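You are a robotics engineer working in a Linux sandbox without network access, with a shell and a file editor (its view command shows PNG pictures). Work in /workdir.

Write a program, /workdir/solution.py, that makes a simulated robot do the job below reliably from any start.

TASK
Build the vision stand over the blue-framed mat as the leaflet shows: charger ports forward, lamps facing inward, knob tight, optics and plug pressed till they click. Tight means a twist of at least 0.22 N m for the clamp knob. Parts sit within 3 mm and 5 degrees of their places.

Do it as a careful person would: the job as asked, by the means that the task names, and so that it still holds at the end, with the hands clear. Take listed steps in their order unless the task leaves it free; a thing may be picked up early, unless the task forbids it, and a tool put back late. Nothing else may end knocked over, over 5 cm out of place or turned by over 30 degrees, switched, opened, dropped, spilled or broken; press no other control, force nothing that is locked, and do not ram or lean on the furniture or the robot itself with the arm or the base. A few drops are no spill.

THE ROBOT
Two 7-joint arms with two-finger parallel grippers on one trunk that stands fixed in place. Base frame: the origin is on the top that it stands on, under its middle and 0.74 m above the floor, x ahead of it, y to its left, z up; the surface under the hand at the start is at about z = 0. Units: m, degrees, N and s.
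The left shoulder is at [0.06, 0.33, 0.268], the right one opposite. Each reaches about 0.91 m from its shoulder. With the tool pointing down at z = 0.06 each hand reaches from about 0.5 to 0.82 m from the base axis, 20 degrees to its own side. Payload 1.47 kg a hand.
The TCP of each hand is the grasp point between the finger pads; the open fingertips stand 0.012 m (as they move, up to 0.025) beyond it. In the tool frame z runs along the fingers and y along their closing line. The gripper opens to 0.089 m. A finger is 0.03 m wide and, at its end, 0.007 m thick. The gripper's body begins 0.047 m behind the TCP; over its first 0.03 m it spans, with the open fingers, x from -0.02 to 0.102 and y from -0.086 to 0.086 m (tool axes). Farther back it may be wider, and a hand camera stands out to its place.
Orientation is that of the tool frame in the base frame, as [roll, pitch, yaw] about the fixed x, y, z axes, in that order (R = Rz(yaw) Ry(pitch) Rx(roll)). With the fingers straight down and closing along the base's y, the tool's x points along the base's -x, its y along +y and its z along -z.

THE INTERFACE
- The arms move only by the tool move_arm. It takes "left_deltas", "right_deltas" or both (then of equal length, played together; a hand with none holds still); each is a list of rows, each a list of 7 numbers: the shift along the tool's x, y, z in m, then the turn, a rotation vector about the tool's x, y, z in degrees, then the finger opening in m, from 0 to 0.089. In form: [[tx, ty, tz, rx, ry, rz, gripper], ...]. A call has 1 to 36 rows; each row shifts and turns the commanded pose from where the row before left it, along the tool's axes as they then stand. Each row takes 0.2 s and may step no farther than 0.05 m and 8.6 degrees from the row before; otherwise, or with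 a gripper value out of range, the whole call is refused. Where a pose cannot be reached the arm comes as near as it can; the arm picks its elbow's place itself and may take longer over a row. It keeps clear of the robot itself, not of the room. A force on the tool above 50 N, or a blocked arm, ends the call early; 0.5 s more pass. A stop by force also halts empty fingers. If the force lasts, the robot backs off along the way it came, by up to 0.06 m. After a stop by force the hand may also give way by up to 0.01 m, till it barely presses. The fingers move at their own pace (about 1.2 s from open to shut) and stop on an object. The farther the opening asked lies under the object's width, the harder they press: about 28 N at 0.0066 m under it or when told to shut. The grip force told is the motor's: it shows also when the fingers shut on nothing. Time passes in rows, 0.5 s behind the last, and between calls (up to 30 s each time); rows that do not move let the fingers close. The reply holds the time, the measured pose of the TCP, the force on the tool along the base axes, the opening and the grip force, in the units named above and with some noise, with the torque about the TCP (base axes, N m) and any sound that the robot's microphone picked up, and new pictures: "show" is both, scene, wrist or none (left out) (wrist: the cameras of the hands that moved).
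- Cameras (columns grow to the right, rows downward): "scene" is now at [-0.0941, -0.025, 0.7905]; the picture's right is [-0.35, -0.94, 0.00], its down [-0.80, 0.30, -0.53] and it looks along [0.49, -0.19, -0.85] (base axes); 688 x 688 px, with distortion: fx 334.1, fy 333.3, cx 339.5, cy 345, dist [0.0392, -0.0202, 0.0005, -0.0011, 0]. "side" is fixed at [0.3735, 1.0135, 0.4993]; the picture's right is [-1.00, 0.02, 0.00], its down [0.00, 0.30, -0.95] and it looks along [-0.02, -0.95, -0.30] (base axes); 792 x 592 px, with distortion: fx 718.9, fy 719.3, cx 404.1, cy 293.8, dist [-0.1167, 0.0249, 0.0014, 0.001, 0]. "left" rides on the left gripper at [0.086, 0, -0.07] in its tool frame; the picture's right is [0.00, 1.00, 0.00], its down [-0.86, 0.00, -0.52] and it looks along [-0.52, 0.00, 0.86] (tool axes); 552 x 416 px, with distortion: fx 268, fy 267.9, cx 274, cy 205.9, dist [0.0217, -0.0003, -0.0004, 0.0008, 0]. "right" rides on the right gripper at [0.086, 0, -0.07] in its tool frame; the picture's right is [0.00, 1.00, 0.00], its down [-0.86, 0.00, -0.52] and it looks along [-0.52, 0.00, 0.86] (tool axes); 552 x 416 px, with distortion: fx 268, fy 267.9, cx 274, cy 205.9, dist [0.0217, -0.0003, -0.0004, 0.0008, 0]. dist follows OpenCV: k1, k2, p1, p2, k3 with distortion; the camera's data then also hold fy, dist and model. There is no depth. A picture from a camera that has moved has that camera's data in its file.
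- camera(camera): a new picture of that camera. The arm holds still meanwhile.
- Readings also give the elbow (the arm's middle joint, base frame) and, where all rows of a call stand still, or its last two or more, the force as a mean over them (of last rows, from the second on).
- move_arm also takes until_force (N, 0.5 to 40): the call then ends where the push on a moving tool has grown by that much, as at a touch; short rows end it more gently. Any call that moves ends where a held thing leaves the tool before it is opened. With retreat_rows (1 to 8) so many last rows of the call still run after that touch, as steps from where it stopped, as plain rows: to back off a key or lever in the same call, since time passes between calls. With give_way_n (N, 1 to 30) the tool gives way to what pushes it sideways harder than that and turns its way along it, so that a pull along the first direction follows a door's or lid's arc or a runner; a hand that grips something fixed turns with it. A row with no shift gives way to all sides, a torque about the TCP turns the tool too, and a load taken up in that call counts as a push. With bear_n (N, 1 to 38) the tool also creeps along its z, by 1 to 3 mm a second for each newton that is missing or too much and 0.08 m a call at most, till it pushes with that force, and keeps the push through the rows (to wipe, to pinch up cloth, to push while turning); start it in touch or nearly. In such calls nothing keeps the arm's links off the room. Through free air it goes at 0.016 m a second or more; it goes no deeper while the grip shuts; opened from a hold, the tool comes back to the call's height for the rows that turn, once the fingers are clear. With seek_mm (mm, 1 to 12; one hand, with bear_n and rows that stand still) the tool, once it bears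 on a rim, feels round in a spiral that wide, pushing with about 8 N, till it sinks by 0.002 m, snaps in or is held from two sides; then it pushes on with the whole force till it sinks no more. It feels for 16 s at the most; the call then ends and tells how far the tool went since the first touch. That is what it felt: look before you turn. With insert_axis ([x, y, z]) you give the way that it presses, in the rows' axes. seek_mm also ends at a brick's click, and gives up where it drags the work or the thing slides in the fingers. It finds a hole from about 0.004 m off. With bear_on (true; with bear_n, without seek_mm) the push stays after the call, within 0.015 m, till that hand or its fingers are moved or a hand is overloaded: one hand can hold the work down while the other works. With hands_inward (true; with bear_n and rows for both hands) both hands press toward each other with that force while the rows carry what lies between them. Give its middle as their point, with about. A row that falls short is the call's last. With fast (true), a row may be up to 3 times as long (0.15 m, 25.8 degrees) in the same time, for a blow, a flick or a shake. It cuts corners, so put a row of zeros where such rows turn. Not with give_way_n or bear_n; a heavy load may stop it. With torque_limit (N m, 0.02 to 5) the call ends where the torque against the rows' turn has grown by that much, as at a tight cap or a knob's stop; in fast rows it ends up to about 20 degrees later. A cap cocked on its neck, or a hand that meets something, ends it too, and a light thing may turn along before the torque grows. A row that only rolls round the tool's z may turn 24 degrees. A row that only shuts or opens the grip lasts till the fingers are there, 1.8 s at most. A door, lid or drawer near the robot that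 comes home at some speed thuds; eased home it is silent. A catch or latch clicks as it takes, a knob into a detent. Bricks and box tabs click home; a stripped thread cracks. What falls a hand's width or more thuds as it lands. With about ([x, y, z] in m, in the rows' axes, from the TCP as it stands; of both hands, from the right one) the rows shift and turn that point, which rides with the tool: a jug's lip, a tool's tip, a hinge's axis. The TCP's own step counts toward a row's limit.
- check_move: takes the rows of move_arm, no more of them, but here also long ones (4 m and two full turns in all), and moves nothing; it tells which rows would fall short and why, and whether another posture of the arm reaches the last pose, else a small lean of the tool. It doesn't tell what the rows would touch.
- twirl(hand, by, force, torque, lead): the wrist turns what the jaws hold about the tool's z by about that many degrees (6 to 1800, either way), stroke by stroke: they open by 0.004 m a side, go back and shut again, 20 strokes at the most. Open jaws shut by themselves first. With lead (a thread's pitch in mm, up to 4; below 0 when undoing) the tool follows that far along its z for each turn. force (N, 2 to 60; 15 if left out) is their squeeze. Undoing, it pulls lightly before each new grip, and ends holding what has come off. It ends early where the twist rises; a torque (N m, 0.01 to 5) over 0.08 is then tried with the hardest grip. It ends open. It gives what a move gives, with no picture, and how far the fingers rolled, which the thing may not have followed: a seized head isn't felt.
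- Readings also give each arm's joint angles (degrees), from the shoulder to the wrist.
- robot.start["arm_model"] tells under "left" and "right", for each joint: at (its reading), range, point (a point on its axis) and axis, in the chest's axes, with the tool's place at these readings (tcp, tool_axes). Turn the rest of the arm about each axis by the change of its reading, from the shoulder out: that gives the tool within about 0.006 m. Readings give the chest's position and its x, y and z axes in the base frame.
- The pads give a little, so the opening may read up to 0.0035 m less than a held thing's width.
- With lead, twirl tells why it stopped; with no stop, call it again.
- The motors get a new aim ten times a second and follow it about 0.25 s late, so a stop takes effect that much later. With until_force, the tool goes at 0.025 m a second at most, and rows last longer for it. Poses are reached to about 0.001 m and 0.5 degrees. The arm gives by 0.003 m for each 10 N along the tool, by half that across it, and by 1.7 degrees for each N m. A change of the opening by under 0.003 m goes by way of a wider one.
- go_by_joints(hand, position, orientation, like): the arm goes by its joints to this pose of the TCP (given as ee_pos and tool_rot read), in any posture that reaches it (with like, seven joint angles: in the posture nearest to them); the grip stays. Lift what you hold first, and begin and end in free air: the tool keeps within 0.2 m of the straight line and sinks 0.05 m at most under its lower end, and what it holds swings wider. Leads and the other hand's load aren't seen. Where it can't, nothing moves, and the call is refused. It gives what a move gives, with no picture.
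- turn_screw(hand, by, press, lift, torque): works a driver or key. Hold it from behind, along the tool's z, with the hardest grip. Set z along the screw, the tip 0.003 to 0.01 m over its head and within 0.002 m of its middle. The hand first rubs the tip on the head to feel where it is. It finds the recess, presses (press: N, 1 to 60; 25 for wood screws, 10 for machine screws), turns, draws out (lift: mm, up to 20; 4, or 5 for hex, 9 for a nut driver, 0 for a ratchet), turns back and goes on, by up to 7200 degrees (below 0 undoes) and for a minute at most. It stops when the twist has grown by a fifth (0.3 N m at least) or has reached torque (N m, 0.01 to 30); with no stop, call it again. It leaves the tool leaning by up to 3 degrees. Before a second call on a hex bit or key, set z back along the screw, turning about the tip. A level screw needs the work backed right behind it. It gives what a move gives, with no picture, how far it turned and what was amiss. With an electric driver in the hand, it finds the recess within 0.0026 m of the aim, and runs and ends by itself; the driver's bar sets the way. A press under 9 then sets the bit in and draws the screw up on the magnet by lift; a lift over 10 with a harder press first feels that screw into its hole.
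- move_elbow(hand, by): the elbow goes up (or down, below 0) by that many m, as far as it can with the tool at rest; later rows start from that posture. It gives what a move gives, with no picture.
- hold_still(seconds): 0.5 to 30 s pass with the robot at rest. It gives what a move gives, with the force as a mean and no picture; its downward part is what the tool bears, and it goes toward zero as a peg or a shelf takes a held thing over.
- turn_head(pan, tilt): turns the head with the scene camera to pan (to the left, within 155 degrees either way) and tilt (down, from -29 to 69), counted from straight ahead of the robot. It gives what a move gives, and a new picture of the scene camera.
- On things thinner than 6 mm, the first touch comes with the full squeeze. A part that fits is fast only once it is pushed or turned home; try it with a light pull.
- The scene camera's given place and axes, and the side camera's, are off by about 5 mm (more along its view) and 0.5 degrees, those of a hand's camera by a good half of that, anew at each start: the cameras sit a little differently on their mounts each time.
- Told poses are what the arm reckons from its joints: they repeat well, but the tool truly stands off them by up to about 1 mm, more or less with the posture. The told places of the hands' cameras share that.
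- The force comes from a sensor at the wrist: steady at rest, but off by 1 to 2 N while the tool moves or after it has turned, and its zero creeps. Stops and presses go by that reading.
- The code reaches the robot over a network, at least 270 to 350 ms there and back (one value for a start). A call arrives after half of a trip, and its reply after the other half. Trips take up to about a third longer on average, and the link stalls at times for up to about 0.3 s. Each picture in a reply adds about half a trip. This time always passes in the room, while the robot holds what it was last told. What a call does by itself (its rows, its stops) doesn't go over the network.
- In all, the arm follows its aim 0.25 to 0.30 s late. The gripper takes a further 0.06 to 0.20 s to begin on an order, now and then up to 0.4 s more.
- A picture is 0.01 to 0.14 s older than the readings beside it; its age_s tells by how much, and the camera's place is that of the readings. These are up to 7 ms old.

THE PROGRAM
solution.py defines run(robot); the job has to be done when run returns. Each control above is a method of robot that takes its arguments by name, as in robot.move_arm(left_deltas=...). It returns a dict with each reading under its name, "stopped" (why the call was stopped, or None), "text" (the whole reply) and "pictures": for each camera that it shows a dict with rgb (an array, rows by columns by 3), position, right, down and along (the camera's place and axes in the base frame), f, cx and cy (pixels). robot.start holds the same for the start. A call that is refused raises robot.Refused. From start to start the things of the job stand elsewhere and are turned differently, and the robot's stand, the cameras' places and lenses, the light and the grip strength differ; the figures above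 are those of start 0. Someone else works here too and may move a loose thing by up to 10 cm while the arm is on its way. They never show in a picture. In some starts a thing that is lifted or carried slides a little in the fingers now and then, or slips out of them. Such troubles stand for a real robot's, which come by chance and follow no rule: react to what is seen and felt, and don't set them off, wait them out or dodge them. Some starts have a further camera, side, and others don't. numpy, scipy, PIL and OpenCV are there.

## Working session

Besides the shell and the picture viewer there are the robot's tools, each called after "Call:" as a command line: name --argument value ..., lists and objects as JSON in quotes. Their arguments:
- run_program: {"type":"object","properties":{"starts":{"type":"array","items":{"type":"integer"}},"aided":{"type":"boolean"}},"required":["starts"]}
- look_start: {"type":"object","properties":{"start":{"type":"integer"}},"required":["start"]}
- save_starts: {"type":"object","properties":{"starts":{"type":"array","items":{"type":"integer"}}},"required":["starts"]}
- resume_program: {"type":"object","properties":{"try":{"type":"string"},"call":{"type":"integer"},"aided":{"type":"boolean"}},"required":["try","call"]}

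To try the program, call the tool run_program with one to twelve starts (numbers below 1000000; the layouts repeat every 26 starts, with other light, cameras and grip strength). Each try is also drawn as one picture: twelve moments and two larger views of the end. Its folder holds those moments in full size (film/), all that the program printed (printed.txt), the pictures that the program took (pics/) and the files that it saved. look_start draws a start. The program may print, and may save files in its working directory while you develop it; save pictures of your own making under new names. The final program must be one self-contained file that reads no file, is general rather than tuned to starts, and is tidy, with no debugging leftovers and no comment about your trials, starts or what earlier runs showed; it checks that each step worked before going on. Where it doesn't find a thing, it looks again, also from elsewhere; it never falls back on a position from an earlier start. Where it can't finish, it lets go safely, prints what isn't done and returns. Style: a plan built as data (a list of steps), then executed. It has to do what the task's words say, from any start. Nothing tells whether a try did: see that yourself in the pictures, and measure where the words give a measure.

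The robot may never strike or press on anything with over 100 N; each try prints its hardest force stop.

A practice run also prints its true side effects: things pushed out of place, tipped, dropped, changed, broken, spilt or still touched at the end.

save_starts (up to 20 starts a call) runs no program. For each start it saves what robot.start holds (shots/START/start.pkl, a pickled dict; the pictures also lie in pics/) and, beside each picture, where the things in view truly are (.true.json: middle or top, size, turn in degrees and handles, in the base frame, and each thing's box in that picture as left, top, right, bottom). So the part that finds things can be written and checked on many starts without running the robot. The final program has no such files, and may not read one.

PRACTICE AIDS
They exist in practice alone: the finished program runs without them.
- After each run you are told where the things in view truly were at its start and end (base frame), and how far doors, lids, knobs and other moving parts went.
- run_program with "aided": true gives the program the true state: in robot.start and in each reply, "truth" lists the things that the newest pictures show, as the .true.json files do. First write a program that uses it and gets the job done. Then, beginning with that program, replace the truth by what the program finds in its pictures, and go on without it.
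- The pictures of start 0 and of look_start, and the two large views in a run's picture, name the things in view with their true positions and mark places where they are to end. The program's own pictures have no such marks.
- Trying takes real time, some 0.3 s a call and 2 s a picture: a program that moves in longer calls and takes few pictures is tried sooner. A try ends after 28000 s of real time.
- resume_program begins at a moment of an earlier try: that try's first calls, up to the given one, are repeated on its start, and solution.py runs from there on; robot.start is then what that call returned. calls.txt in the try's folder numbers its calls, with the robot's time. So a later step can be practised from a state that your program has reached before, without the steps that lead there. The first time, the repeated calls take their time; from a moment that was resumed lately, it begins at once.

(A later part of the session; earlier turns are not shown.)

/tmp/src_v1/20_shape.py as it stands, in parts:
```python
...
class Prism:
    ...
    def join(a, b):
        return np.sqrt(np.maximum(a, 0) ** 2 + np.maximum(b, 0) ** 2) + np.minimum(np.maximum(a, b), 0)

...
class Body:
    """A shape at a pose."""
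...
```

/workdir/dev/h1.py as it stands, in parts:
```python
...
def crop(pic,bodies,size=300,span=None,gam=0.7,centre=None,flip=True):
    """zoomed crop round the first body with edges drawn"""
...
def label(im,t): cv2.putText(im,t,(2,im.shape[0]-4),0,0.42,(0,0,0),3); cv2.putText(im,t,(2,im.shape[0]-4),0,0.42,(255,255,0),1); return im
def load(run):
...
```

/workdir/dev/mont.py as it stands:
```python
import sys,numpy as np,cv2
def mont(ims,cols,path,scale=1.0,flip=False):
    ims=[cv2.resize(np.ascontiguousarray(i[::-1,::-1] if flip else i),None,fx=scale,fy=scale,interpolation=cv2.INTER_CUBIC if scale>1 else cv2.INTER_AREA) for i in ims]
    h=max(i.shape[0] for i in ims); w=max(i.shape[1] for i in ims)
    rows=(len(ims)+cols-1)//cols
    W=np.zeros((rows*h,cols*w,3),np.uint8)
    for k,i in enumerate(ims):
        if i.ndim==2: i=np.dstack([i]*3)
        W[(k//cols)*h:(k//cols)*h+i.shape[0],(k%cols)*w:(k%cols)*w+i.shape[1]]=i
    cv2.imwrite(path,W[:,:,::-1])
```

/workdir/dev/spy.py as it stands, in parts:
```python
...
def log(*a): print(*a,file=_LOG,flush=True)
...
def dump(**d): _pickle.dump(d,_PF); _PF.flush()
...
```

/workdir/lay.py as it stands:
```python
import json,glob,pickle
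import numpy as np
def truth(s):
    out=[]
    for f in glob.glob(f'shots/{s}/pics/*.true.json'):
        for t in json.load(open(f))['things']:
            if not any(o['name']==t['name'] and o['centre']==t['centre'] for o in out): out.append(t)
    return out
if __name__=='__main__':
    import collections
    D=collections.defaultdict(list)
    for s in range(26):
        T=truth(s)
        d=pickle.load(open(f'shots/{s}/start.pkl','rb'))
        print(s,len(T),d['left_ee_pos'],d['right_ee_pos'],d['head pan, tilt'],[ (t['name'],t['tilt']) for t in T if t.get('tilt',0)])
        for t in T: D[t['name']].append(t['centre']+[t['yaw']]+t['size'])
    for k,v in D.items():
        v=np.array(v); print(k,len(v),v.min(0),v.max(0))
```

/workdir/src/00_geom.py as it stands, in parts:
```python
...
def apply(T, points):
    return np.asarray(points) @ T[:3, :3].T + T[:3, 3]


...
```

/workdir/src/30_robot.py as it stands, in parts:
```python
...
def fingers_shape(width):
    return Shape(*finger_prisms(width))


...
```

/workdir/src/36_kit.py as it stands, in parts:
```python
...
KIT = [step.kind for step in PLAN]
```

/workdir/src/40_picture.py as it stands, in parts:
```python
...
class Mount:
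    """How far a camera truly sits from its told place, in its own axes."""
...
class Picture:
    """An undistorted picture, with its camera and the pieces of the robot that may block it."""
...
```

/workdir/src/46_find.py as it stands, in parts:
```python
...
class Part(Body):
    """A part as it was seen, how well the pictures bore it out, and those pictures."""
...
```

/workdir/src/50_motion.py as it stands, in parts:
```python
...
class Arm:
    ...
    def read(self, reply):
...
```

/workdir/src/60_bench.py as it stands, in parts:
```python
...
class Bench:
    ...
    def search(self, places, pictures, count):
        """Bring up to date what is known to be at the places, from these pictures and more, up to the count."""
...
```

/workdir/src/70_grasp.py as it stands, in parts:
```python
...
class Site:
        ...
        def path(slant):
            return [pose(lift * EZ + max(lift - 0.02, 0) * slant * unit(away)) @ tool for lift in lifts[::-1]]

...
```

```bash
cd /workdir && cat tr.sh lg.sh; W=220 ./tr.sh 027_start7 "STEP radio" 0 75 | cut -c1-260
```

```text
#!/bin/bash
# tr.sh run pattern before after
grep -v "^    pic" runs/$1/log.txt | grep -E -B${3:-5} -A${4:-5} "$2" | sed "s/np.float64//g; s/array//g; s/  */ /g; s/'insert_axis': \[[^]]*\]//; s/move_arm //; s/stops so far: [^N]*N//; s/; the commanded pose.*//; s/go_by_joints/J/; s/ M \[[^]]*\]//; s/{'show': 'wrist'}/PIC/; s/(the readings are from after the stop)//; s/, approached as far as the arm can//; s/the force on the tool changed by as much as was asked/touch/" | cut -c1-${W:-260}
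#!/bin/bash
# lg.sh run from-pattern [to-pattern]
sed -n "/$2/,/${3:-^STEP}/p" runs/$1/log.txt | sed "s/np.float64//g; s/  */ /g; s/'insert_axis': \[[^]]*\]//; s/move_arm //; s/stops so far: [^N]*N//; s/; the commanded pose.*//; s/go_by_joints/J/; s/\(\.[0-9]\)[0-9]*\([] ].* F \)/\1\2/" | grep -v "^ pic" | cut -c1-${W:-330}
STEP radio plug 0.2 right 0 Grasp 0 165 [0. 0. 8.] Seat 0 0 0 MB326
 #99 J l t 1558.3 p [401.7 508.6 327.1] F [-0.2 0. -0.2] w 58.1 0.1 dq0 q[-11 -13 -20 113 6 86 18]
 #100 J l t 1561.3 p [-76.7 622.1 348.9] F [-0.6 0.1 -0.1] w 58.1 0.0 dq4 q[-111 -30 -3 125 -2 85 2]
 #101 J r t 1564.8 p [ 455.7 -517. 317.4] F [ 0.2 0.2 -0.2] w 71.7 0.0 dq1 q[-31 -8 7 111 -4 77 -76]
 #102 J r t 1567.4 p [ 524.2 -165.3 287.1] F [0.5 0.3 0. ] w 71.7 0.0 dq13 q[ -6 3 27 104 -5 74 -116]
 #103 J r t 1569.5 p [294.6 160.1 249.4] F [0.7 0. 0.5] w 71.7 0.0 dq1 q[ 48 14 19 97 -5 70 -155]
 #104 J r t 1571.6 p [294.9 160.8 149.3] F [1. 0.6 0.4] w 71.7 0.1 dq0 q[ 47 20 19 106 -8 56 -153]
 #105 r 1r PIC t 1573.6 p [295. 160.8 149.3] F [0.7 0.6 0.5] w 27.9 0.0 
recheck radio plug [0. 0.] 0.52 [294.96 161.46 23.58] ('TRUE', [0.295, 0.161, 0.023], 130.0, 0, [0.005, 0.04])
 #106 r 6r t 1576.1 p [294.3 160.9 88.6] F [0.8 0.5 0.5] w 27.9 0.1 
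 #107 r 1r PIC t 1577.1 p [294.2 161. 89.1] F [0.7 0.5 0.4] w 27.9 0.0 
recheck radio plug [0. 0.] 0.54 [294.98 161.49 23.59] ('TRUE', [0.295, 0.161, 0.023], 130.0, 0, [0.005, 0.04])
 #108 r 9r {'until_force': 5} t 1580.2 p [294.5 160.7 48.7] F [ 0. -0.2 0. ] w 27.9 0.1 
short [0. 0.21]
 #109 r 3r t 1582.3 p [294.5 160.8 48.9] F [0.2 0. 0. ] w 13.9 19.9 
width -0.1
 #110 r 3r {'until_force': 15} t 1583.7 p [294.7 160.8 64.2] F [-0.1 -0.1 -0.2] w 13.9 20.1 
 #111 r 7r t 1586.0 p [294.4 160.3 149.7] F [-0.1 -0.2 -0.1] w 13.9 20.1 
 #112 J r t 1591.5 p [285.9 -55.2 331.4] F [-1.2 -0.2 -0.6] w 13.9 20.5 dq0 q[ 54 -24 -3 123 -1 81 66]
 #113 r 4r t 1593.1 p [286.9 -55.8 282.9] F [-0.8 -0.6 -0.8] w 13.9 20.1 
 #114 r 1r PIC t 1594.1 p [287. -55.8 283.1] F [-0.9 -0.5 -0.7] w 13.9 20.2 
held (([-0.43, -0.12, -0.01]), (-1.7), (0.5)) (([ 2.42, -0.04, -3.04]), (-5.5), (0.66)) ('TRUE', ([-0.5, 1.4, 0.6]), 0) 
host [-1.72 1.27 0.26 0. -0.01 -0. ] 0.79
 #115 r 5r t 1596.4 p [278.9 -53.3 264.8] F [-0.9 -0.5 -0.7] w 13.9 20.4 
 #116 r 10r {'until_force': 3} t 1598.7 p [279. -53.8 260.1] F [0. 0.3 0.5] w 13.9 20.5 stopped in row 7 (right hand): touch
 #117 r 3r t 1600.1 p [279.1 -53.7 260.1] F [ 0. -0.1 -0.2] w 13.9 20.8 
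 #118 r 3r t 1601.5 p [279. -53.6 260. ] F [-0.4 -0.1 2.3] w 13.9 20.6 
 #119 r 3r t 1603.0 p [278.9 -53.4 259.9] F [-1. -0.3 4.2] w 13.9 20.3 
 #120 r 3r t 1604.4 p [278.9 -53.4 259.9] F [-0.9 -0.5 3.9] w 13.9 19.9 
 #121 r 3r t 1605.8 p [279.1 -53.2 259.1] F [-2.6 -0.5 5.2] w 13.9 20.2 
 #122 r 3r t 1607.3 p [278.8 -53.4 258.9] F [-1.5 -0.1 5.3] w 13.9 20.5 
 #123 r 3r t 1608.7 p [278.8 -52.9 258.1] F [-1.8 -1. 6.4] w 13.9 20.3 
 #124 r 3r t 1610.1 p [278.6 -53. 257.9] F [-1.5 -0.8 7.3] w 13.9 20.5 
 #125 r 3r t 1611.6 p [278.9 -52.6 257.5] F [-3.3 -0.6 8.5] w 13.9 20.0 heard: pop
short [-0.13 1.33 6.61]
 #126 r 5r {'bear_n': 8, 'seek_mm': 4, } t 1616.2 p [279. -52. 254.1] F [ 0.7 -0.2 1.1] w 13.9 19.9 the right tool went since the first touch: [0.0003, 0.0007, -0.0032] heard: snap stopped in row 5 (right hand): it sank 
short [-0.03 1.93 3.21]
 #127 r 3r t 1618.1 p [279. -52. 254.] F [-0.3 0.1 -0.2] w 27.9 0.1 
 #128 r 3r t 1619.5 p [278.7 -52.3 298.6] F [-0.2 0. 0. ] w 27.9 0.1 
 #129 r 1r PIC t 1620.5 p [278.8 -52.3 298.4] F [-0.1 0.1 0. ] w 27.9 0.2 
 #130 r 4r t 1622.3 p [285.4 -55.7 332.1] F [ 0. 0.1 -0.1] w 27.9 0.0 
seated [-0.29 1.35 3.56 -0.04 -0.06 -0. ] 0.66 True [284.2 -53.94 228.84] ('TRUE', [0.282, -0.053, 0.228], -118.0, 5, [0.21, 0.246]) 
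 #131 J r t 1628.1 p [262.7 -75.8 356.9] F [0.7 0.4 0.3] w 27.9 0.1 dq1 q[ 91 -34 -28 122 -14 90 -158]
 #132 r 3r t 1630.6 p [262.6 -75.9 356.9] F [0.6 0.2 0.3] w 88.7 0.1 
 #133 r 1r PIC t 1631.6 p [262.6 -75.9 356.9] F [0.8 0.2 0.2] w 88.7 0.0 
 #134 J r t 1637.9 p [305.6 -75.4 356.9] F [-0.1 0. -0.2] w 88.7 0.0 dq4 q[ 53 -24 -4 119 -3 85 93]
 #135 r 1r PIC t 1638.9 p [305.7 -75.5 356.9] F [-0.1 0. -0.2] w 88.7 0.1 
 #136 J r t 1642.0 p [305.9 -32.2 357.3] F [-0.1 0.2 -0.2] w 88.7 0.1 dq1 q[ 43 -19 6 115 2 83 4]
 #137 r 1r PIC t 1643.0 p [305.8 -32.3 357.4] F [ 0. 0.1 -0.2] w 88.7 0.0 
 #138 J r t 1646.0 p [262.5 -32.8 356.9] F [ 0.4 0. -0.1] w 88.7 0.2 dq0 q[ 55 -23 0 118 1 84 -80]
 #139 r 1r PIC t 1647.1 p [262.6 -32.7 357. ] F [0.2 0.2 0. ] w 88.7 0.1 
study radio plug 4 [(0.26)] [0. 0.] 0 [281.73 -52.46 228.57] ('TRUE', [0.282, -0.053, 0.228], -118.0, 5, [0.21, 0.246])
swerve [ 0.3 1.15 125.54] ['pop', 'snap']
STEP true 8.6 left 0 Grasp -30 150 [-2.5 0. -2. ]
 #140 J r t 1659.5 p [ 356.2 -499.4 354.1] F [-0.1 0.1 -0.4] w 88.7 0.2 dq1 q[-31 -26 1 122 1 85 -41]
 #141 J r t 1662.1 p [ -77.2 -622.7 348.4] F [-0.1 -0.1 -0.1] w 88.7 0.1 dq4 q[-111 -30 -3 125 -1 85 1]
 #142 J l t 1665.6 p [411.7 504. 373.1] F [-0.5 0.1 0. ] w 58.1 0.0 dq0 q[-36 -4 7 96 3 102 16]
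 #143 J l t 1668.8 p [294.4 -57.2 364. ] F [-0.3 -0.1 0. ] w 58.1 0.0 dq1 q[ 39 22 19 66 8 119 30]
 #144 J l t 1670.4 p [295.1 -57.1 264. ] F [-0.1 -0.1 0.4] w 58.1 0.0 dq1 q[ 38 20 18 86 7 102 26]
 #145 l 3r t 1672.5 p [295. -57.1 264. ] F [0.1 0. 0.3] w 72.1 0.0 
 #146 l 5r t 1674.4 p [292.3 -57.5 224.4] F [0.1 0.1 0. ] w 72.1 0.0 
 #147 l 8r {'until_force': 5} t 1676.8 p [293.8 -57.1 184.4] F [0. 0. 0.1] w 72.1 0.1 
short [0. 0.52]
 #148 l 3r t 1678.8 p [293.2 -58. 185.2] F [-1.2 -2.2 1.6] w 57.1 19.4 heard: snap
 #149 l 3r {'until_force': 6} t 1680.3 p [293.1 -58.1 185.1] F [-1.4 -1. 2.8] w 57.1 19.8 
 #150 l 9r {'until_force': 4} t 1682.8 p [293.6 -58.6 185. ] F [-1.5 -0.5 0.5] w 57.1 19.8 stopped in row 9 (left hand): touch
 #151 l 3r t 1684.7 p [293.5 -58.5 184.1] F [0.2 0.2 0. ] w 72.1 0.0 
 #152 l 3r t 1686.1 p [293.3 -58.1 229.7] F [-0.1 -0.2 0. ] w 72.4 0.0 
 #153 l 1r PIC t 1687.1 p [293.3 -58.2 229.3] F [ 0. -0.2 0. ] w 72.1 0.0 
 #154 l 4r t 1688.9 p [293.5 -57.2 264.7] F [ 0.2 0. -0.1] w 72.1 0.1 
swerve [ -0.88 0.07 125.56] ['pop', 'snap', 'snap']
 #155 J l t 1690.8 p [294.4 -56.5 364.8] F [-0.1 0.2 0.3] w 72.1 0.1 dq0 q[ 38 22 19 67 7 119 30]
 #156 J l t 1694.2 p [413.7 502.6 372.5] F [ 0. 0.1 -0.1] w 72.1 0.0 dq11 q[-27 -4 -1 96 3 102 16]
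 #157 J l t 1697.6 p [-76.3 622.8 349.4] F [ 0.1 0.2 -0.2] w 72.4 0.2 dq4 q[-111 -30 -3 125 -2 85 2]
```

```bash
cd /workdir && cat > dev/held.py <<'E'
import sys,re,glob,numpy as np
for f in sorted(sum([glob.glob(f'runs/{r}_*/log.txt') for r in sys.argv[1:]],[])):
    step=None
    for l in open(f):
        if l.startswith('STEP'): step=l.split(' right')[0].split(' left')[0][5:]+' '+' '.join(re.search(r'(Grasp|Pinch) \S+',l).group(0).split())
        if l.startswith('held'):
            n=[float(x) for x in re.findall(r'-?\d+\.?\d*(?:e-?\d+)?',l.replace('float64',''))]
            if len(n)<14: continue
            firm,slid,tr=n[:5],n[5:10],n[10:14]
            pick=slid[4]>firm[4]+0.1
            if pick or np.hypot(tr[0],tr[2])>1.8: print(f[5:-8],step.ljust(32),'firm',np.round(firm,1)[[0,2,3]],firm[4],'slid',np.round(slid,1)[[0,2,3]],slid[4],'PICK' if pick else '    ','true',tr)
E
python3 dev/held.py 017 018 019 020 026 027
```

```text
019_start0 charger 3.0 Grasp 15             firm [0.2 0.3 0.3] 0.82 slid [-0.3  1.1  0.4] 0.87      true [2.1, -0.3, 0.2, 0.0]
019_start0 side lamp 0.7 Grasp 0            firm [-0.4 -0.3  0.9] 0.66 slid [-3.   3.3  2. ] 0.88 PICK true [1.5, 1.3, -0.0, 1.0]
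019_start10 side lamp 1.3 Grasp 0            firm [-0.2 -0.4 -1.2] 0.42 slid [-2.2  9.9  1.1] 0.86 PICK true [0.6, 1.3, 6.3, 0.0]
019_start10 radio plug 0.4 Grasp 0           firm [-0.6 -0.1 -0.8] 0.61 slid [-0.7  0.  -0.9] 0.59      true [-1.8, 0.4, 0.7, 0.0]
020_start1 black peg 10.9 Grasp -45         firm [-0.2 -0.  -1. ] 0.65 slid [-4.8  6.3  0.8] 0.67      true [-1.6, -0.0, 1.6, 0.0]
020_start1 part nest 2.4 Grasp -15          firm [-0.2  0.6  2.5] 0.49 slid [-0.3  1.5  0.9] 0.64 PICK true [0.6, 0.8, 0.2, 1.0]
020_start1 charger 3.1 Grasp -15            firm [0.5 0.5 0.1] 0.79 slid [-1.7  3.6 -3.3] 0.93 PICK true [-0.0, 0.7, 1.7, 3.0]
020_start1 clamp knob 1.5 Grasp 0           firm [-0.2  0.2 -0. ] 0.83 slid [-0.6  0.5 -0.3] 0.83      true [1.9, -0.0, 0.3, 0.0]
020_start14 yellow peg 3.8 Grasp -15         firm [-0.6 -0.  -1.9] 0.71 slid [-1.   0.4 -2.3] 0.72      true [1.5, -0.5, -1.1, 1.0]
020_start14 green peg 13.2 Grasp -45         firm [ 0.2 -0.2  0.4] 0.68 slid [ 1.4 -1.8 -1.3] 0.72      true [1.3, 0.4, -2.1, 1.0]
020_start17 red peg 2.8 Grasp 0              firm [-1.  -0.3 -0.5] 0.76 slid [-1.4  0.1 -0.4] 0.76      true [1.5, -0.2, -1.7, 1.0]
020_start2 yellow peg 13.7 Grasp 60         firm [-0.6 -0.2  0.2] 0.77 slid [-0.2 -0.7  0.2] 0.72      true [2.5, -0.5, 0.2, 0.0]
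020_start2 camera arm 2.8 Grasp 0           firm [ 0.8 -0.7 -0.1] 0.84 slid [ 0.8 -0.8 -0.1] 0.83      true [1.8, 1.1, 0.2, 0.0]
020_start2 ring light 3.1 Grasp 0           firm [-0.2  0.2  0. ] 0.81 slid [-0.4  0.6  0.1] 0.8      true [2.2, 0.0, -0.5, 0.0]
020_start2 lens 1.7 Grasp 0                 firm [-1.2  1.4 -0.2] 0.75 slid [-1.8  2.3  0.1] 0.76      true [0.3, 0.0, 1.8, 0.0]
020_start4 black peg 1.8 Grasp 0            firm [ 0.4  0.5 -2.7] 0.75 slid [-3.1  4.7 -1.1] 0.75      true [-0.8, -2.3, 2.4, 0.0]
020_start4 yellow peg 0.8 Grasp 0           firm [-0.9  0.1 -1.4] 0.77 slid [-1.6  0.9 -1.2] 0.78      true [2.2, 1.0, -0.9, 1.0]
020_start9 side lamp 1.1 Grasp 0            firm [-0.2 -0.4  1. ] 0.63 slid [-2.8  3.2  1.2] 0.85 PICK true [-0.3, -0.2, 0.1, 0.0]
020_start9 side lamp 0.6 Grasp 0            firm [-0.8 -0.   0.2] 0.71 slid [-3.6  3.8  1.9] 0.84 PICK true [0.6, 0.2, -0.9, 0.0]
027_start7 radio plug 0.2 Grasp 0           firm [-0.4 -0.  -1.7] 0.5 slid [ 2.4 -3.  -5.5] 0.66 PICK true [-0.5, 1.4, 0.6, 0.0]
```

```bash
cd /workdir && cat src/40_picture.py dev/h1.py
```

```text
# ---------------------------------------------------------------- pictures

HUES = {'red': (-12, 7), 'orange': (13, 28), 'brass': (31, 47), 'yellow': (39, 58),
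        'green': (105, 145), 'blue': (210, 245), 'purple': (260, 290)}
COLOURS = [*HUES, 'dark', 'white', 'grey', 'line', 'black', 'thing']
GAMMA, WHITE = 2.2, 65000


def ramp(value, zero, one):
    return np.clip((value - zero) / (one - zero), 0, 1)


def camera_pose(data):
    axes = np.array([data['right'], data['down'], data['along']]).T
    return pose(data['position'], Rotation.from_matrix(axes).as_matrix())


@dataclass(eq=False)
class Mount:
    """How far a camera truly sits from its told place, in its own axes."""
    error: np.ndarray = field(default_factory=pose)


class Picture:
    """An undistorted picture, with its camera and the pieces of the robot that may block it."""

    def __init__(self, data, mount, spheres=np.zeros((0, 4)), fingers=None):
        self.K = np.array([[data['f'], 0, data['cx']], [0, data.get('fy', data['f']), data['cy']], [0, 0, 1]])
        self.size = data['rgb'].shape[1::-1]
        lookup = cv2.initUndistortRectifyMap(self.K, np.array(data.get('dist', [0] * 5), float), None,
                                             self.K, self.size, cv2.CV_32FC1)
        self.rgb = cv2.remap(np.asarray(data['rgb'], np.uint8), *lookup, cv2.INTER_CUBIC,
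                             borderMode=cv2.BORDER_REPLICATE)
        self.told = camera_pose(data)
        self.mount, self.spheres, self.fingers = mount, spheres, fingers

    @property
    def T(self):
        return self.told @ self.mount.error

    @property
    def eye(self):
        return self.T[:3, 3]

    def project(self, points, T=np.eye(4)):
        """Pixels of points that are given in the frame T."""
        seen = apply(inverse(self.T) @ T, points) @ self.K.T
        return seen[..., :2] / np.maximum(seen[..., 2:], 1e-6)

    def rays(self, pixels):
        return unit(np.insert(pixels, 2, 1.0, -1) @ np.linalg.inv(self.K).T) @ self.T[:3, :3].T

    def within(self, pixels, border=3):
        return np.all((pixels > border) & (pixels < np.array(self.size) - 1 - border), -1)

    def pixel_size(self, point):
        return np.linalg.norm(point - self.eye) / self.K[0, 0]

    @staticmethod
    def sample(image, pixels):
        """The image's values at an array (rows, columns, 2) of pixels."""
        return cv2.remap(image, np.clip(pixels, -9, 9999).astype(np.float32), None, cv2.INTER_LINEAR)

    @cached_property
    def open_view(self):
        """1 where no piece of the robot is in the way, else 0."""
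        cell = 4
        pixels = np.stack(np.meshgrid(*(np.arange(0, n, cell) + 1.5 for n in self.size)), -1)
        rays = self.rays(pixels.reshape(-1, 2))
        way, radius = self.spheres[:, :3] - self.eye, self.spheres[:, 3] + 2 * MM
        ahead = rays @ way.T
        blocked = np.any((ahead > 0) & (np.sum(way ** 2, 1) - ahead ** 2 < radius ** 2), 1)
        if self.fingers:
            blocked |= self.fingers.hides(self.eye + 0.2 * rays, self.eye, 1.5 * MM)
        clear = (~blocked).reshape(pixels.shape[:2]).astype(np.uint8)
        return cv2.resize(clear, None, fx=cell, fy=cell, interpolation=cv2.INTER_NEAREST)

    def shows(self, points, bodies=(), masked=True):
        """Which of the points lie in the picture, hidden neither by the robot nor by the bodies.

        Unless masked, points that lie in front of the fingers count as well.
        """
        pixels = self.project(points)
        seen = self.within(pixels)
        columns, rows = pixels[seen].astype(int).T
        seen[seen] = self.open_view[rows, columns] > 0 if masked else ~self.fingers.hides(points[seen], self.eye, MM)
        for body in bodies:
            if seen.any():
                seen[seen] = ~body.hides(points[seen], self.eye, -0.7 * MM)
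        return seen

    def smooth(self):
        return cv2.GaussianBlur(self.rgb.astype(np.float32), (0, 0), 0.7)

    @cached_property
    def light(self):
        """The picture in linear light, in which a blurred edge keeps its place."""
        return cv2.GaussianBlur(WHITE * (self.rgb / np.float32(255)) ** GAMMA, (0, 0), 0.6).astype(np.uint16)

    @cached_property
    def colours(self):
        """For each of COLOURS, how well each pixel matches it, from 0 to 255."""
        rgb = self.smooth()
        value = rgb.max(2)
        plain = (np.ptp(rgb, axis=2) < 0.2 * value) & (value > 50) & (value < 240) & (self.open_view > 0)
        sample = rgb[plain][::7] if plain.sum() > 500 else np.full((1, 3), 150.0)
        rgb = (rgb / np.median(sample / sample.mean(1, keepdims=True), 0)).astype(np.float32)
        value = rgb.max(2)
        hue = cv2.cvtColor(rgb, cv2.COLOR_RGB2HSV)[..., 0]
        vivid = ramp(np.ptp(rgb, axis=2) / (value + 20), 0.18, 0.34)
        maps = [vivid * ramp(abs(wrap(hue - (a + b) / 2)) - (b - a) / 2, 4, 0) for a, b in HUES.values()]
        usual = cv2.medianBlur(np.where(plain, value, np.median(sample)).clip(1, 255).astype(np.uint8), 101)

        def around(operation, reach):
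            window = 2 * int(reach * self.K[0, 0] * max(-self.T[2, 2], 0.6) / max(self.eye[2], 0.1)) + 1
            return cv2.morphologyEx(value, operation, np.ones((window, window), np.uint8)) + 1

        dark = ramp(value / np.minimum(usual, around(cv2.MORPH_CLOSE, 0.04)), 0.68, 0.5)
        white = ramp(value / np.maximum(usual, around(cv2.MORPH_OPEN, 0.04)), 1.08, 1.22)
        line = ramp(value / around(cv2.MORPH_CLOSE, 0.008), 0.85, 0.7)
        black = dark * ramp(value / around(cv2.MORPH_CLOSE, 0.015), 0.75, 0.55)
        maps += [(1 - vivid) * share for share in (dark, white, 1 - 0.8 * dark, line, black)]
        return np.array([np.uint8(255 * share) for share in maps + [np.maximum(vivid, black)]])

    @cached_property
    def grain(self):
        """Which way the edges run near each pixel, as a complex number at twice their angle."""
        rgb = self.smooth()
        dx, dy = (cv2.Sobel(rgb, cv2.CV_32F, *order) / 4 for order in ((1, 0), (0, 1)))
        squares = np.sum((dy - 1j * dx) ** 2, 2) / (rgb.max(2) + 25) ** 2
        return ndimage.gaussian_filter(squares, 0.9) / (ndimage.gaussian_filter(abs(squares), 0.9) + 0.006)

    def edges_along(self, pixels, normals, reach):
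        """Search along each normal in half pixels: how far off the edge at each step is, and its contrast."""
        steps = np.arange(-reach - 1.5, reach + 1.51, 0.5)
        line = pixels[:, None] + steps[:, None] * normals[:, None]
        left, middle, right = (self.sample(self.light, line + k * (normals @ [[0, 1], [-1, 0]])[:, None]) / WHITE
                               for k in (-1, 0, 1))
        profile = (left + middle + right) / 3
        slope = np.linalg.norm(profile[:, 4:] - profile[:, :-4], axis=2)
        before, here, after = slope[:, :-2], slope[:, 1:-1], slope[:, 2:]
        aligned = ramp(np.linalg.norm(right - left, axis=2)[:, 3:-3] / (here + 1e-6), 0.8, 0.4)
        shown = profile ** (1 / GAMMA)
        contrast = np.linalg.norm(shown[:, 5:-1] - shown[:, 1:-5], axis=2) / (shown[:, 3:-3].max(2) + 0.1)
        bend = np.minimum(before - 2 * here + after, -1e-9)
        return (steps[3:-3] + np.clip(0.25 * (before - after) / bend, -0.25, 0.25),
                contrast * aligned * (here >= before) * (here > after))


# ---------------------------------------------------------------- fitting shapes to edges

class Match:
    """A body's edge points, paired with the nearest edges in one picture."""

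    def __init__(self, body, picture, reach, others=(), masked=True):
        points, tangents, bounding, colours = body.shape.edges(apply(inverse(body.T), picture.eye))
        pixels = picture.project(points, body.T)
        along = picture.project(points + MM * tangents, body.T) - pixels
        seen = picture.shows(apply(body.T, points), others, masked)
        self.picture, self.points, self.bounding, self.colours = picture, points[seen], bounding[seen], colours[seen]
        self.pixels, self.normals = pixels[seen], unit(along[seen]) @ [[0, -1], [1, 0]]
        self.length = np.minimum(np.linalg.norm(along[seen], axis=1) * body.shape.spacing / MM, 4) / 4
        self.length *= np.where(self.bounding, 1, 0.5)
        offsets = contrasts = np.zeros((0, 1))
        if seen.any():
            offsets, contrasts = picture.edges_along(self.pixels, self.normals, reach)
        best = np.arange(len(offsets)), np.argmax(np.sqrt(contrasts) * np.exp(-0.7 * (offsets / reach) ** 2), 1)
        self.offset, self.contrast = offsets[best], contrasts[best]
        self.weights = self.length * ramp(self.contrast, 0.05, 0.35)
        self.strengths = self.length[:, None] * ramp(contrasts, 0.04, 0.4)

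    def travel(self, T):
        """By how many pixels each point moves along its normal if the body goes to T."""
        return np.sum((self.picture.project(self.points, T) - self.pixels) * self.normals, 1)

    def misses(self, T):
        """By how many pixels each point misses its edge if the body stands at T."""
        return self.travel(T) - self.offset


def slopes(function, x):
    first = function(x)
    return first, np.array([(function(x + 1e-5 * way) - first) / 1e-5 for way in np.eye(len(x))]).T


def solve(misses, weights, start, spread, tolerance):
    """Robust least squares, with each unknown drawn toward zero within its spread."""
    x, spread = np.array(start, float), np.array(spread, float)
    first, J = slopes(misses, x)
    change = np.zeros(len(x))
    for _ in range(8):
        w = weights / (1 + ((first + J @ change) / tolerance) ** 2) ** 2
        change = -np.linalg.solve(J.T * w @ J + np.diag(spread ** -2), J.T * w @ first + x / spread ** 2)
    return x + change


def sweep(travel, strengths, spread):
    """The small step, of many that are tried, that lays the points on the strongest edges."""
    _, J = slopes(travel, np.zeros(len(spread)))
    random, best = np.random.default_rng(0), np.zeros((1, len(spread)))
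    for scale, blur in ((1, 3), (0.4, 2), (0.15, 1.5)):
        table = ndimage.gaussian_filter1d(np.pad(strengths, ((0, 0), (9, 9))), blur)
        steps = np.r_[best, random.choice(best, 300) + scale * spread * random.normal(size=(300, len(spread)))]
        columns = np.clip(2 * J @ steps.T + table.shape[1] / 2, 0, table.shape[1] - 1).astype(int)
        scores = np.take_along_axis(table, columns, 1).sum(0) * (1 - 0.02 * np.sum((steps / spread) ** 2, 1))
        best = steps[np.argsort(-scores, kind='stable')[:6]]
    return best[0]


def fit(body, pictures, spread, others=(), reaches=(3, 2, 2), search=0, axes=np.eye(3), masked=True):
    """The pose at which the body's edges meet those in the pictures, after a search that many pixels wide.

    The spread tells how far it may go: mm along, then degrees about, each of the axes.
    """
    spread = np.r_[np.array(spread[:3]) * MM, np.radians(spread[3:])] + 1e-9
    pivot = pose(body.middle, axes)

    def moved(x):
        return pivot @ nudge(x) @ inverse(pivot) @ body.T

    x = np.zeros(6)
    if search:
        matches = [Match(body, picture, search, others, masked) for picture in pictures]
        x = sweep(lambda x: np.concatenate([m.travel(moved(x)) for m in matches]),
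                  np.vstack([m.strengths.reshape(-1, 4 * search + 1) for m in matches]), spread)
    for reach in reaches:
        matches = [Match(Body(body.shape, moved(x)), picture, reach, others, masked) for picture in pictures]
        x = solve(lambda x: np.concatenate([m.misses(moved(x)) for m in matches]),
                  np.concatenate([m.weights for m in matches]), x, spread, 0.6 * reach)
    return moved(x)


def edge_support(body, pictures, others=(), masked=True):
    """The share of the body's outline along which the pictures show an edge; each of its colours has a say."""
    pieces = []
    for picture in pictures:
        match, near = Match(body, picture, 3, others, masked), max(1, 0.8 * MM / picture.pixel_size(body.middle))
        pieces.append((match.length * match.bounding, match.colours,
                       ramp(abs(match.offset), near + 1, near) * ramp(match.contrast, 0.04, 0.16)))
    length, colours, found = map(np.concatenate, zip(*pieces))
    groups = length * (colours == np.unique(colours)[:, None])
    say = groups.sum(1) ** 0.7
    shares = (groups @ found + 1) / (groups.sum(1) + 2)
    return np.exp((say @ np.log(shares) - 1) / (say.sum() + 0.3))


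import glob,os,time
for f in sorted(glob.glob('/workdir/src/*.py')): exec(compile(open(f).read(),f,'exec'))
for f in ('dev/pic0.py','dev/mont.py'): exec(open('/workdir/'+f).read())
import pickle
log=lambda *a:None
truth_near=truth_in_hand=note=lambda *a:''
sys.path.insert(0,'/workdir')
np.set_printoptions(precision=2,suppress=True,linewidth=170)
def crop(pic,bodies,size=300,span=None,gam=0.7,centre=None,flip=True):
    """zoomed crop round the first body with edges drawn"""
    b=bodies[0] if bodies else None
    c3=b.middle if centre is None else centre
    c=pic.project(c3); r=(span or b.shape.radius*1.25)/pic.pixel_size(c3); k=size/(2*r)
    im=cv2.warpAffine(pic.rgb,np.array([[k,0,size/2-k*c[0]],[0,k,size/2-k*c[1]]]),(size,size),flags=cv2.INTER_CUBIC)
    im=(255*(im/255.)**gam).astype(np.uint8)
    for b in bodies:
        p,t,bd,_=b.shape.edges(apply(inverse(b.T),pic.eye)); uv=(pic.project(p,b.T)-c)*k+size/2
        for u,x in zip(uv,bd):
            if abs(u).max()<5000: cv2.circle(im,tuple(np.round(u*4).astype(int).tolist()),3,(0,255,255) if x else (255,0,255),-1,cv2.LINE_AA,2)
    return np.ascontiguousarray(im[::-1,::-1]) if flip else im
def ortho(pic,T,xr,yr,res,grid=10,gam=0.7):
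    p=Pic.__new__(Pic); p.rgb=pic.rgb; p.f=np.diag(pic.K)[:2]; p.c=pic.K[:2,2]; p.dist=np.zeros(5); p.T=pic.T
    return p.ortho(T,xr,yr,res,grid,gam)
def label(im,t): cv2.putText(im,t,(2,im.shape[0]-4),0,0.42,(0,0,0),3); cv2.putText(im,t,(2,im.shape[0]-4),0,0.42,(255,255,0),1); return im
def load(run):
    if isinstance(run,int): run=glob.glob('/workdir/runs/%03d_*'%run)[0]
    M={}; out=[]
    if os.path.exists(run+'/p.pks'):
        D=dict(pics=[]); fh=open(run+'/p.pks','rb')
        while True:
            try: d=pickle.load(fh)
            except Exception: break
            if 'rgb' in d: D['pics'].append(d)
            elif 'plate' in d: D['plate']=d['plate']; M[d['hand']]=Mount(d['error'])
            else: D['pics'][d['id']].update(d)
    else: D=pickle.load(open(run+'/p.pkl','rb'))
    for d in D['pics']:
        p=Picture.__new__(Picture); p.__dict__.update({k:v for k,v in d.items() if k not in('error','tool')})
        p.mount=M.setdefault(d['hand'],Mount(d['error'])); p.fingers=Body(fingers_shape(round(d['width'],4)),d['tool']); out.append(p)
    D['pics']=out; D['mounts']=M; D['start']=int(run.split('start')[-1]); return D
def measure(shape,obs,spread=(3,3,0,0,0,3),jit=0.3,prior=1.0,reach=2,masked=True,only=False,quiet=False):
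    """obs: list of (T, pictures, others). Prints fitted prism dimensions."""
    K=len(shape.prisms); rows=[];res=[];W=[]; npic=sum(len(o[1]) for o in obs); n=6*K+6*len(obs)+3*npic+1; k=0
    for gi,(T,pics,others) in enumerate(obs):
        for p in pics:
            m=Match(Body(shape,T),p,reach,others,masked); P=m.points; k+=1
            if not len(P): continue
            r=m.misses(T); G=np.array([(m.misses(T@pose(1e-4*e))-r)*10 for e in np.eye(3)]).T  # px per mm
            J=np.zeros((len(P),n)); done=np.zeros(len(P),bool)
            for i,pr in list(enumerate(shape.prisms))[::-1]:
                mid=np.full(len(P),(pr.top+pr.bottom)/2)
                on=(abs(pr.distance(P[:,0],P[:,1],mid))<1e-6)&(P[:,2]>pr.bottom-1e-6)&(P[:,2]<pr.top+1e-6)&~done; done|=on
                d=(P[:,:2]-pr.at)/pr.half; rod_=abs(pr.corner-pr.half[0])<1e-9
                J[on,6*i]=((G[:,0]*d[:,0]+rod_*G[:,1]*d[:,1])/2)[on]; J[on,6*i+1]=0 if rod_ else (G[:,1]*d[:,1]/2)[on]
                J[on,6*i+2]=G[on,0]*(pr.at[0]!=0); J[on,6*i+3]=G[on,1]*(pr.at[1]!=0)
                thin=pr.top-pr.bottom<0.3*MM
                J[on,6*i+4]=(G[:,2]*(abs(P[:,2]-pr.bottom)<1e-6))[on]*(not thin); J[on,6*i+5]=(G[:,2]*(abs(P[:,2]-pr.top)<1e-6))[on]*(not thin)
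            pv=pose(apply(T,shape.middle))
            for a in range(6):
                e=np.zeros(6); e[a]=1e-4 if a<3 else np.radians(.1); J[:,6*K+6*gi+a]=(m.misses(pv@nudge(e)@inverse(pv)@T)-r)*10
            o=6*K+6*len(obs)+3*(k-1); J[:,o:o+3]=G
            a,b=[p.sample(p.smooth,(m.targets+s*2*m.normals)[None])[0].mean(1) for s in(1,-1)]; J[:,-1]=(a-b)/(a+b+10)
            rows.append(J);res.append(r);W.append(m.weights*(m.bounding if only else 1))
    J=np.vstack(rows);r=np.concatenate(res);W=np.concatenate(W)
    sp=np.r_[[prior]*(6*K),list(spread)*len(obs),[jit]*(3*npic),1]+1e-6; x=np.zeros(n)
    for tol in (reach,reach,1,1,.7,.7,.7):
        w=W/(1+((r+J@x)/tol)**2)**2; H=J.T*w@J+np.diag(sp**-2); x=-np.linalg.solve(H,J.T*w@r)
    sd=np.sqrt(np.diag(np.linalg.inv(H)))
    print('res %.3f -> %.3f  bias %.2f'%(np.median(abs(r[W>.2])),np.median(abs((r+J@x)[W>.2])),x[-1]))
    if not quiet:
      for i,pr in enumerate(shape.prisms):
        v=np.r_[2*pr.half,pr.at,pr.bottom,pr.top]/MM
        print('  ',pr.colour,' '.join('%s %.4g>%.2f'%(nm,a,a+d) for nm,a,d,s in zip(('sx','sy','x','y','z0','z1'),v,x[6*i:],sd[6*i:]) if s<0.5*prior))
    return x
def recal(D,quiet=True):
    B=Bench.__new__(Bench); D['plates']={}
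    for h,m in D['mounts'].items():
        B.plate=Body(PLATE,D['plate']); a=Arm.__new__(Arm); a.mount=m; e=step_of(m.error)
        r=B.calibrate(a,[p for p in D['pics'] if p.hand==h and p.tag=='cal']); D['plates'][h]=B.plate.T
        if not quiet: print(D['start'],h,round(r,2),(step_of(m.error)-e)*1e3,B.plate.T[:3,3]*1e3)
    return D
import lay
NAMES={'side lamp':'side lamp','charger':'demo charger','purple pin':None}
def bench(D):
    class R: start=pickle.load(open(f'/workdir/shots/{D["start"]%26}/start.pkl','rb'))
    B=Bench(R); B.plate=Body(PLATE,D['plate']); return B
def miss(part,s):
    nm=part.kind.name; nm='corner peg' if 'peg' in nm else NAMES.get(nm,nm)
    ts=[t for t in lay.truth(s%26) if t['name']==nm]
    if not ts: return 0,0,0
    t=min(ts,key=lambda t:np.linalg.norm(part.middle-t['centre']))
    dy={'side lamp':-90,'part nest':90,'demo charger':90,'camera arm':90}.get(nm,0); per=360/part.kind.sides if part.kind.sides else 0
    return np.linalg.norm(part.middle-t['centre'])*1e3,part.tilt-t['tilt'],((heading(part.T[:,0])-t['yaw']-dy+per/2)%per-per/2 if per and not t['tilt'] else 0)
```

```bash
cd /workdir && ls runs | tr '\n' ' '; grep -c "^held" runs/*/log.txt | grep -v ":0" | tr '\n' ' '; python3 dev/held.py 010 011 012 013 014 015 016; grep -h "^held" runs/016*/log.txt | head -3
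```

```text
003_start0 004_start3 005_start3 006_start4 007_start3 008_start20 009_start20 009_start3 009_start5 010_start3 010_start8 011_start10 011_start11 011_start16 011_start3 011_start8 012_start0 012_start1 012_start2 012_start4 013_start0 013_start1 013_start12 013_start14 013_start17 013_start20 013_start22 013_start4 013_start5 013_start6 013_start7 013_start9 014_start11 014_start16 014_start3 015_start3 016_start3 017_start11 018_start3 019_start0 019_start1 019_start10 019_start14 019_start16 019_start17 019_start2 019_start4 019_start5 019_start7 019_start8 019_start9 020_start1 020_start14 020_start17 020_start2 020_start4 020_start5 020_start7 020_start9 021_start7 022_start7 023_start7 024_start7 025_start7 026_start7 027_start7 runs/014_start11/log.txt:13 runs/014_start16/log.txt:2 runs/014_start3/log.txt:17 runs/019_start0/log.txt:18 runs/019_start10/log.txt:17 runs/020_start1/log.txt:20 runs/020_start14/log.txt:18 runs/020_start17/log.txt:18 runs/020_start2/log.txt:16 runs/020_start4/log.txt:6 runs/020_start5/log.txt:7 runs/020_start7/log.txt:18 runs/020_start9/log.txt:18 runs/021_start7/log.txt:4 runs/022_start7/log.txt:3 runs/023_start7/log.txt:1 runs/024_start7/log.txt:3 runs/025_start7/log.txt:1 runs/026_start7/log.txt:4 runs/027_start7/log.txt:4 Traceback (most recent call last):
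  File "/workdir/dev/held.py", line 5, in <module>
    if l.startswith('STEP'): step=l.split(' right')[0].split(' left')[0][5:]+' '+' '.join(re.search(r'(Grasp|Pinch) \S+',l).group(0).split())
                                                                                          ^^^^^^^^^^^^^^^^^^^^^^^^^^^^^^^^^^^^^^^
AttributeError: 'NoneType' object has no attribute 'group'
grep: runs/016*/log.txt: No such file or directory
```

```bash
cd /workdir && export OMP_NUM_THREADS=1 OPENBLAS_NUM_THREADS=1 && cat dev/mont.py && cat > dev/mkheld.py <<'E'
import sys
exec(open('dev/h1.py').read())
out=[]
for run in sorted(glob.glob('runs/019_*')+glob.glob('runs/02[0-9]_*')):
    if not os.path.exists(run+'/p.pks'): continue
    D=load(run)
    if run[5:8]>'020' and run[5:8]<'028':
        M=load('runs/020_start7')['mounts']
        for p in D['pics']: p.mount=M[p.hand]
    for i,p in enumerate(D['pics']):
        if getattr(p,'tag',None)=='give':
            name,T=p.extra[0]
            ts=[t for t in p.truth or [] if name.split()[-1] in t['name'].split()[-1]]
            kind=next(k for k in KIT if k.name==name); mid=apply(T,kind.shape.middle)
            t=min(ts,key=lambda t:np.linalg.norm(mid-t['centre']),default=None)
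            out.append(dict(run=run[5:],i=i,name=name,T=T,truth=t,rgb=p.rgb,K=p.K,size=p.size,told=p.told,error=p.mount.error,spheres=p.spheres,width=p.width,tool=p.fingers.T))
pickle.dump(out,open('/tmp/held.pkl','wb')); print(len(out))
E
python3 dev/mkheld.py
```

```text
import sys,numpy as np,cv2
def mont(ims,cols,path,scale=1.0,flip=False):
    ims=[cv2.resize(np.ascontiguousarray(i[::-1,::-1] if flip else i),None,fx=scale,fy=scale,interpolation=cv2.INTER_CUBIC if scale>1 else cv2.INTER_AREA) for i in ims]
    h=max(i.shape[0] for i in ims); w=max(i.shape[1] for i in ims)
    rows=(len(ims)+cols-1)//cols
    W=np.zeros((rows*h,cols*w,3),np.uint8)
    for k,i in enumerate(ims):
        if i.ndim==2: i=np.dstack([i]*3)
        W[(k//cols)*h:(k//cols)*h+i.shape[0],(k%cols)*w:(k%cols)*w+i.shape[1]]=i
    cv2.imwrite(path,W[:,:,::-1])
141
```

```bash
cd /workdir && export OMP_NUM_THREADS=1 OPENBLAS_NUM_THREADS=1 && cat > dev/h2.py <<'E'
import sys
exec(open('dev/h1.py').read())
def helds():
    for d in pickle.load(open('/tmp/held.pkl','rb')):
        p=Picture.__new__(Picture); p.__dict__.update({k:d[k] for k in('rgb','K','size','told','spheres')}); p.mount=Mount(d['error']); p.fingers=Body(fingers_shape(round(d['width'],3)),d['tool'])
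        kind=next(k for k in KIT if k.name==d['name'])
        yield d,p,Part(kind.shape,d['T'],kind)
E
cat > /tmp/a.py <<'E'
exec(open('dev/h2.py').read())
ims=[]
for d,p,h in helds():
    if (d['name']=='side lamp' and d['run'] in('019_start0','019_start10','020_start9')) or (d['name']=='radio plug' and d['run'][:3] in('026','027')) or (d['name'] in('charger','part nest') and d['run']=='020_start1') or (d['name']=='black peg' and d['run'] in('020_start4',)):
        ims.append(label(crop(p,[h],330,flip=False),d['run']+' %d'%d['i']))
mont(ims,4,'pics/a.png')
E
python3 /tmp/a.py
```

```text
(no output)
```

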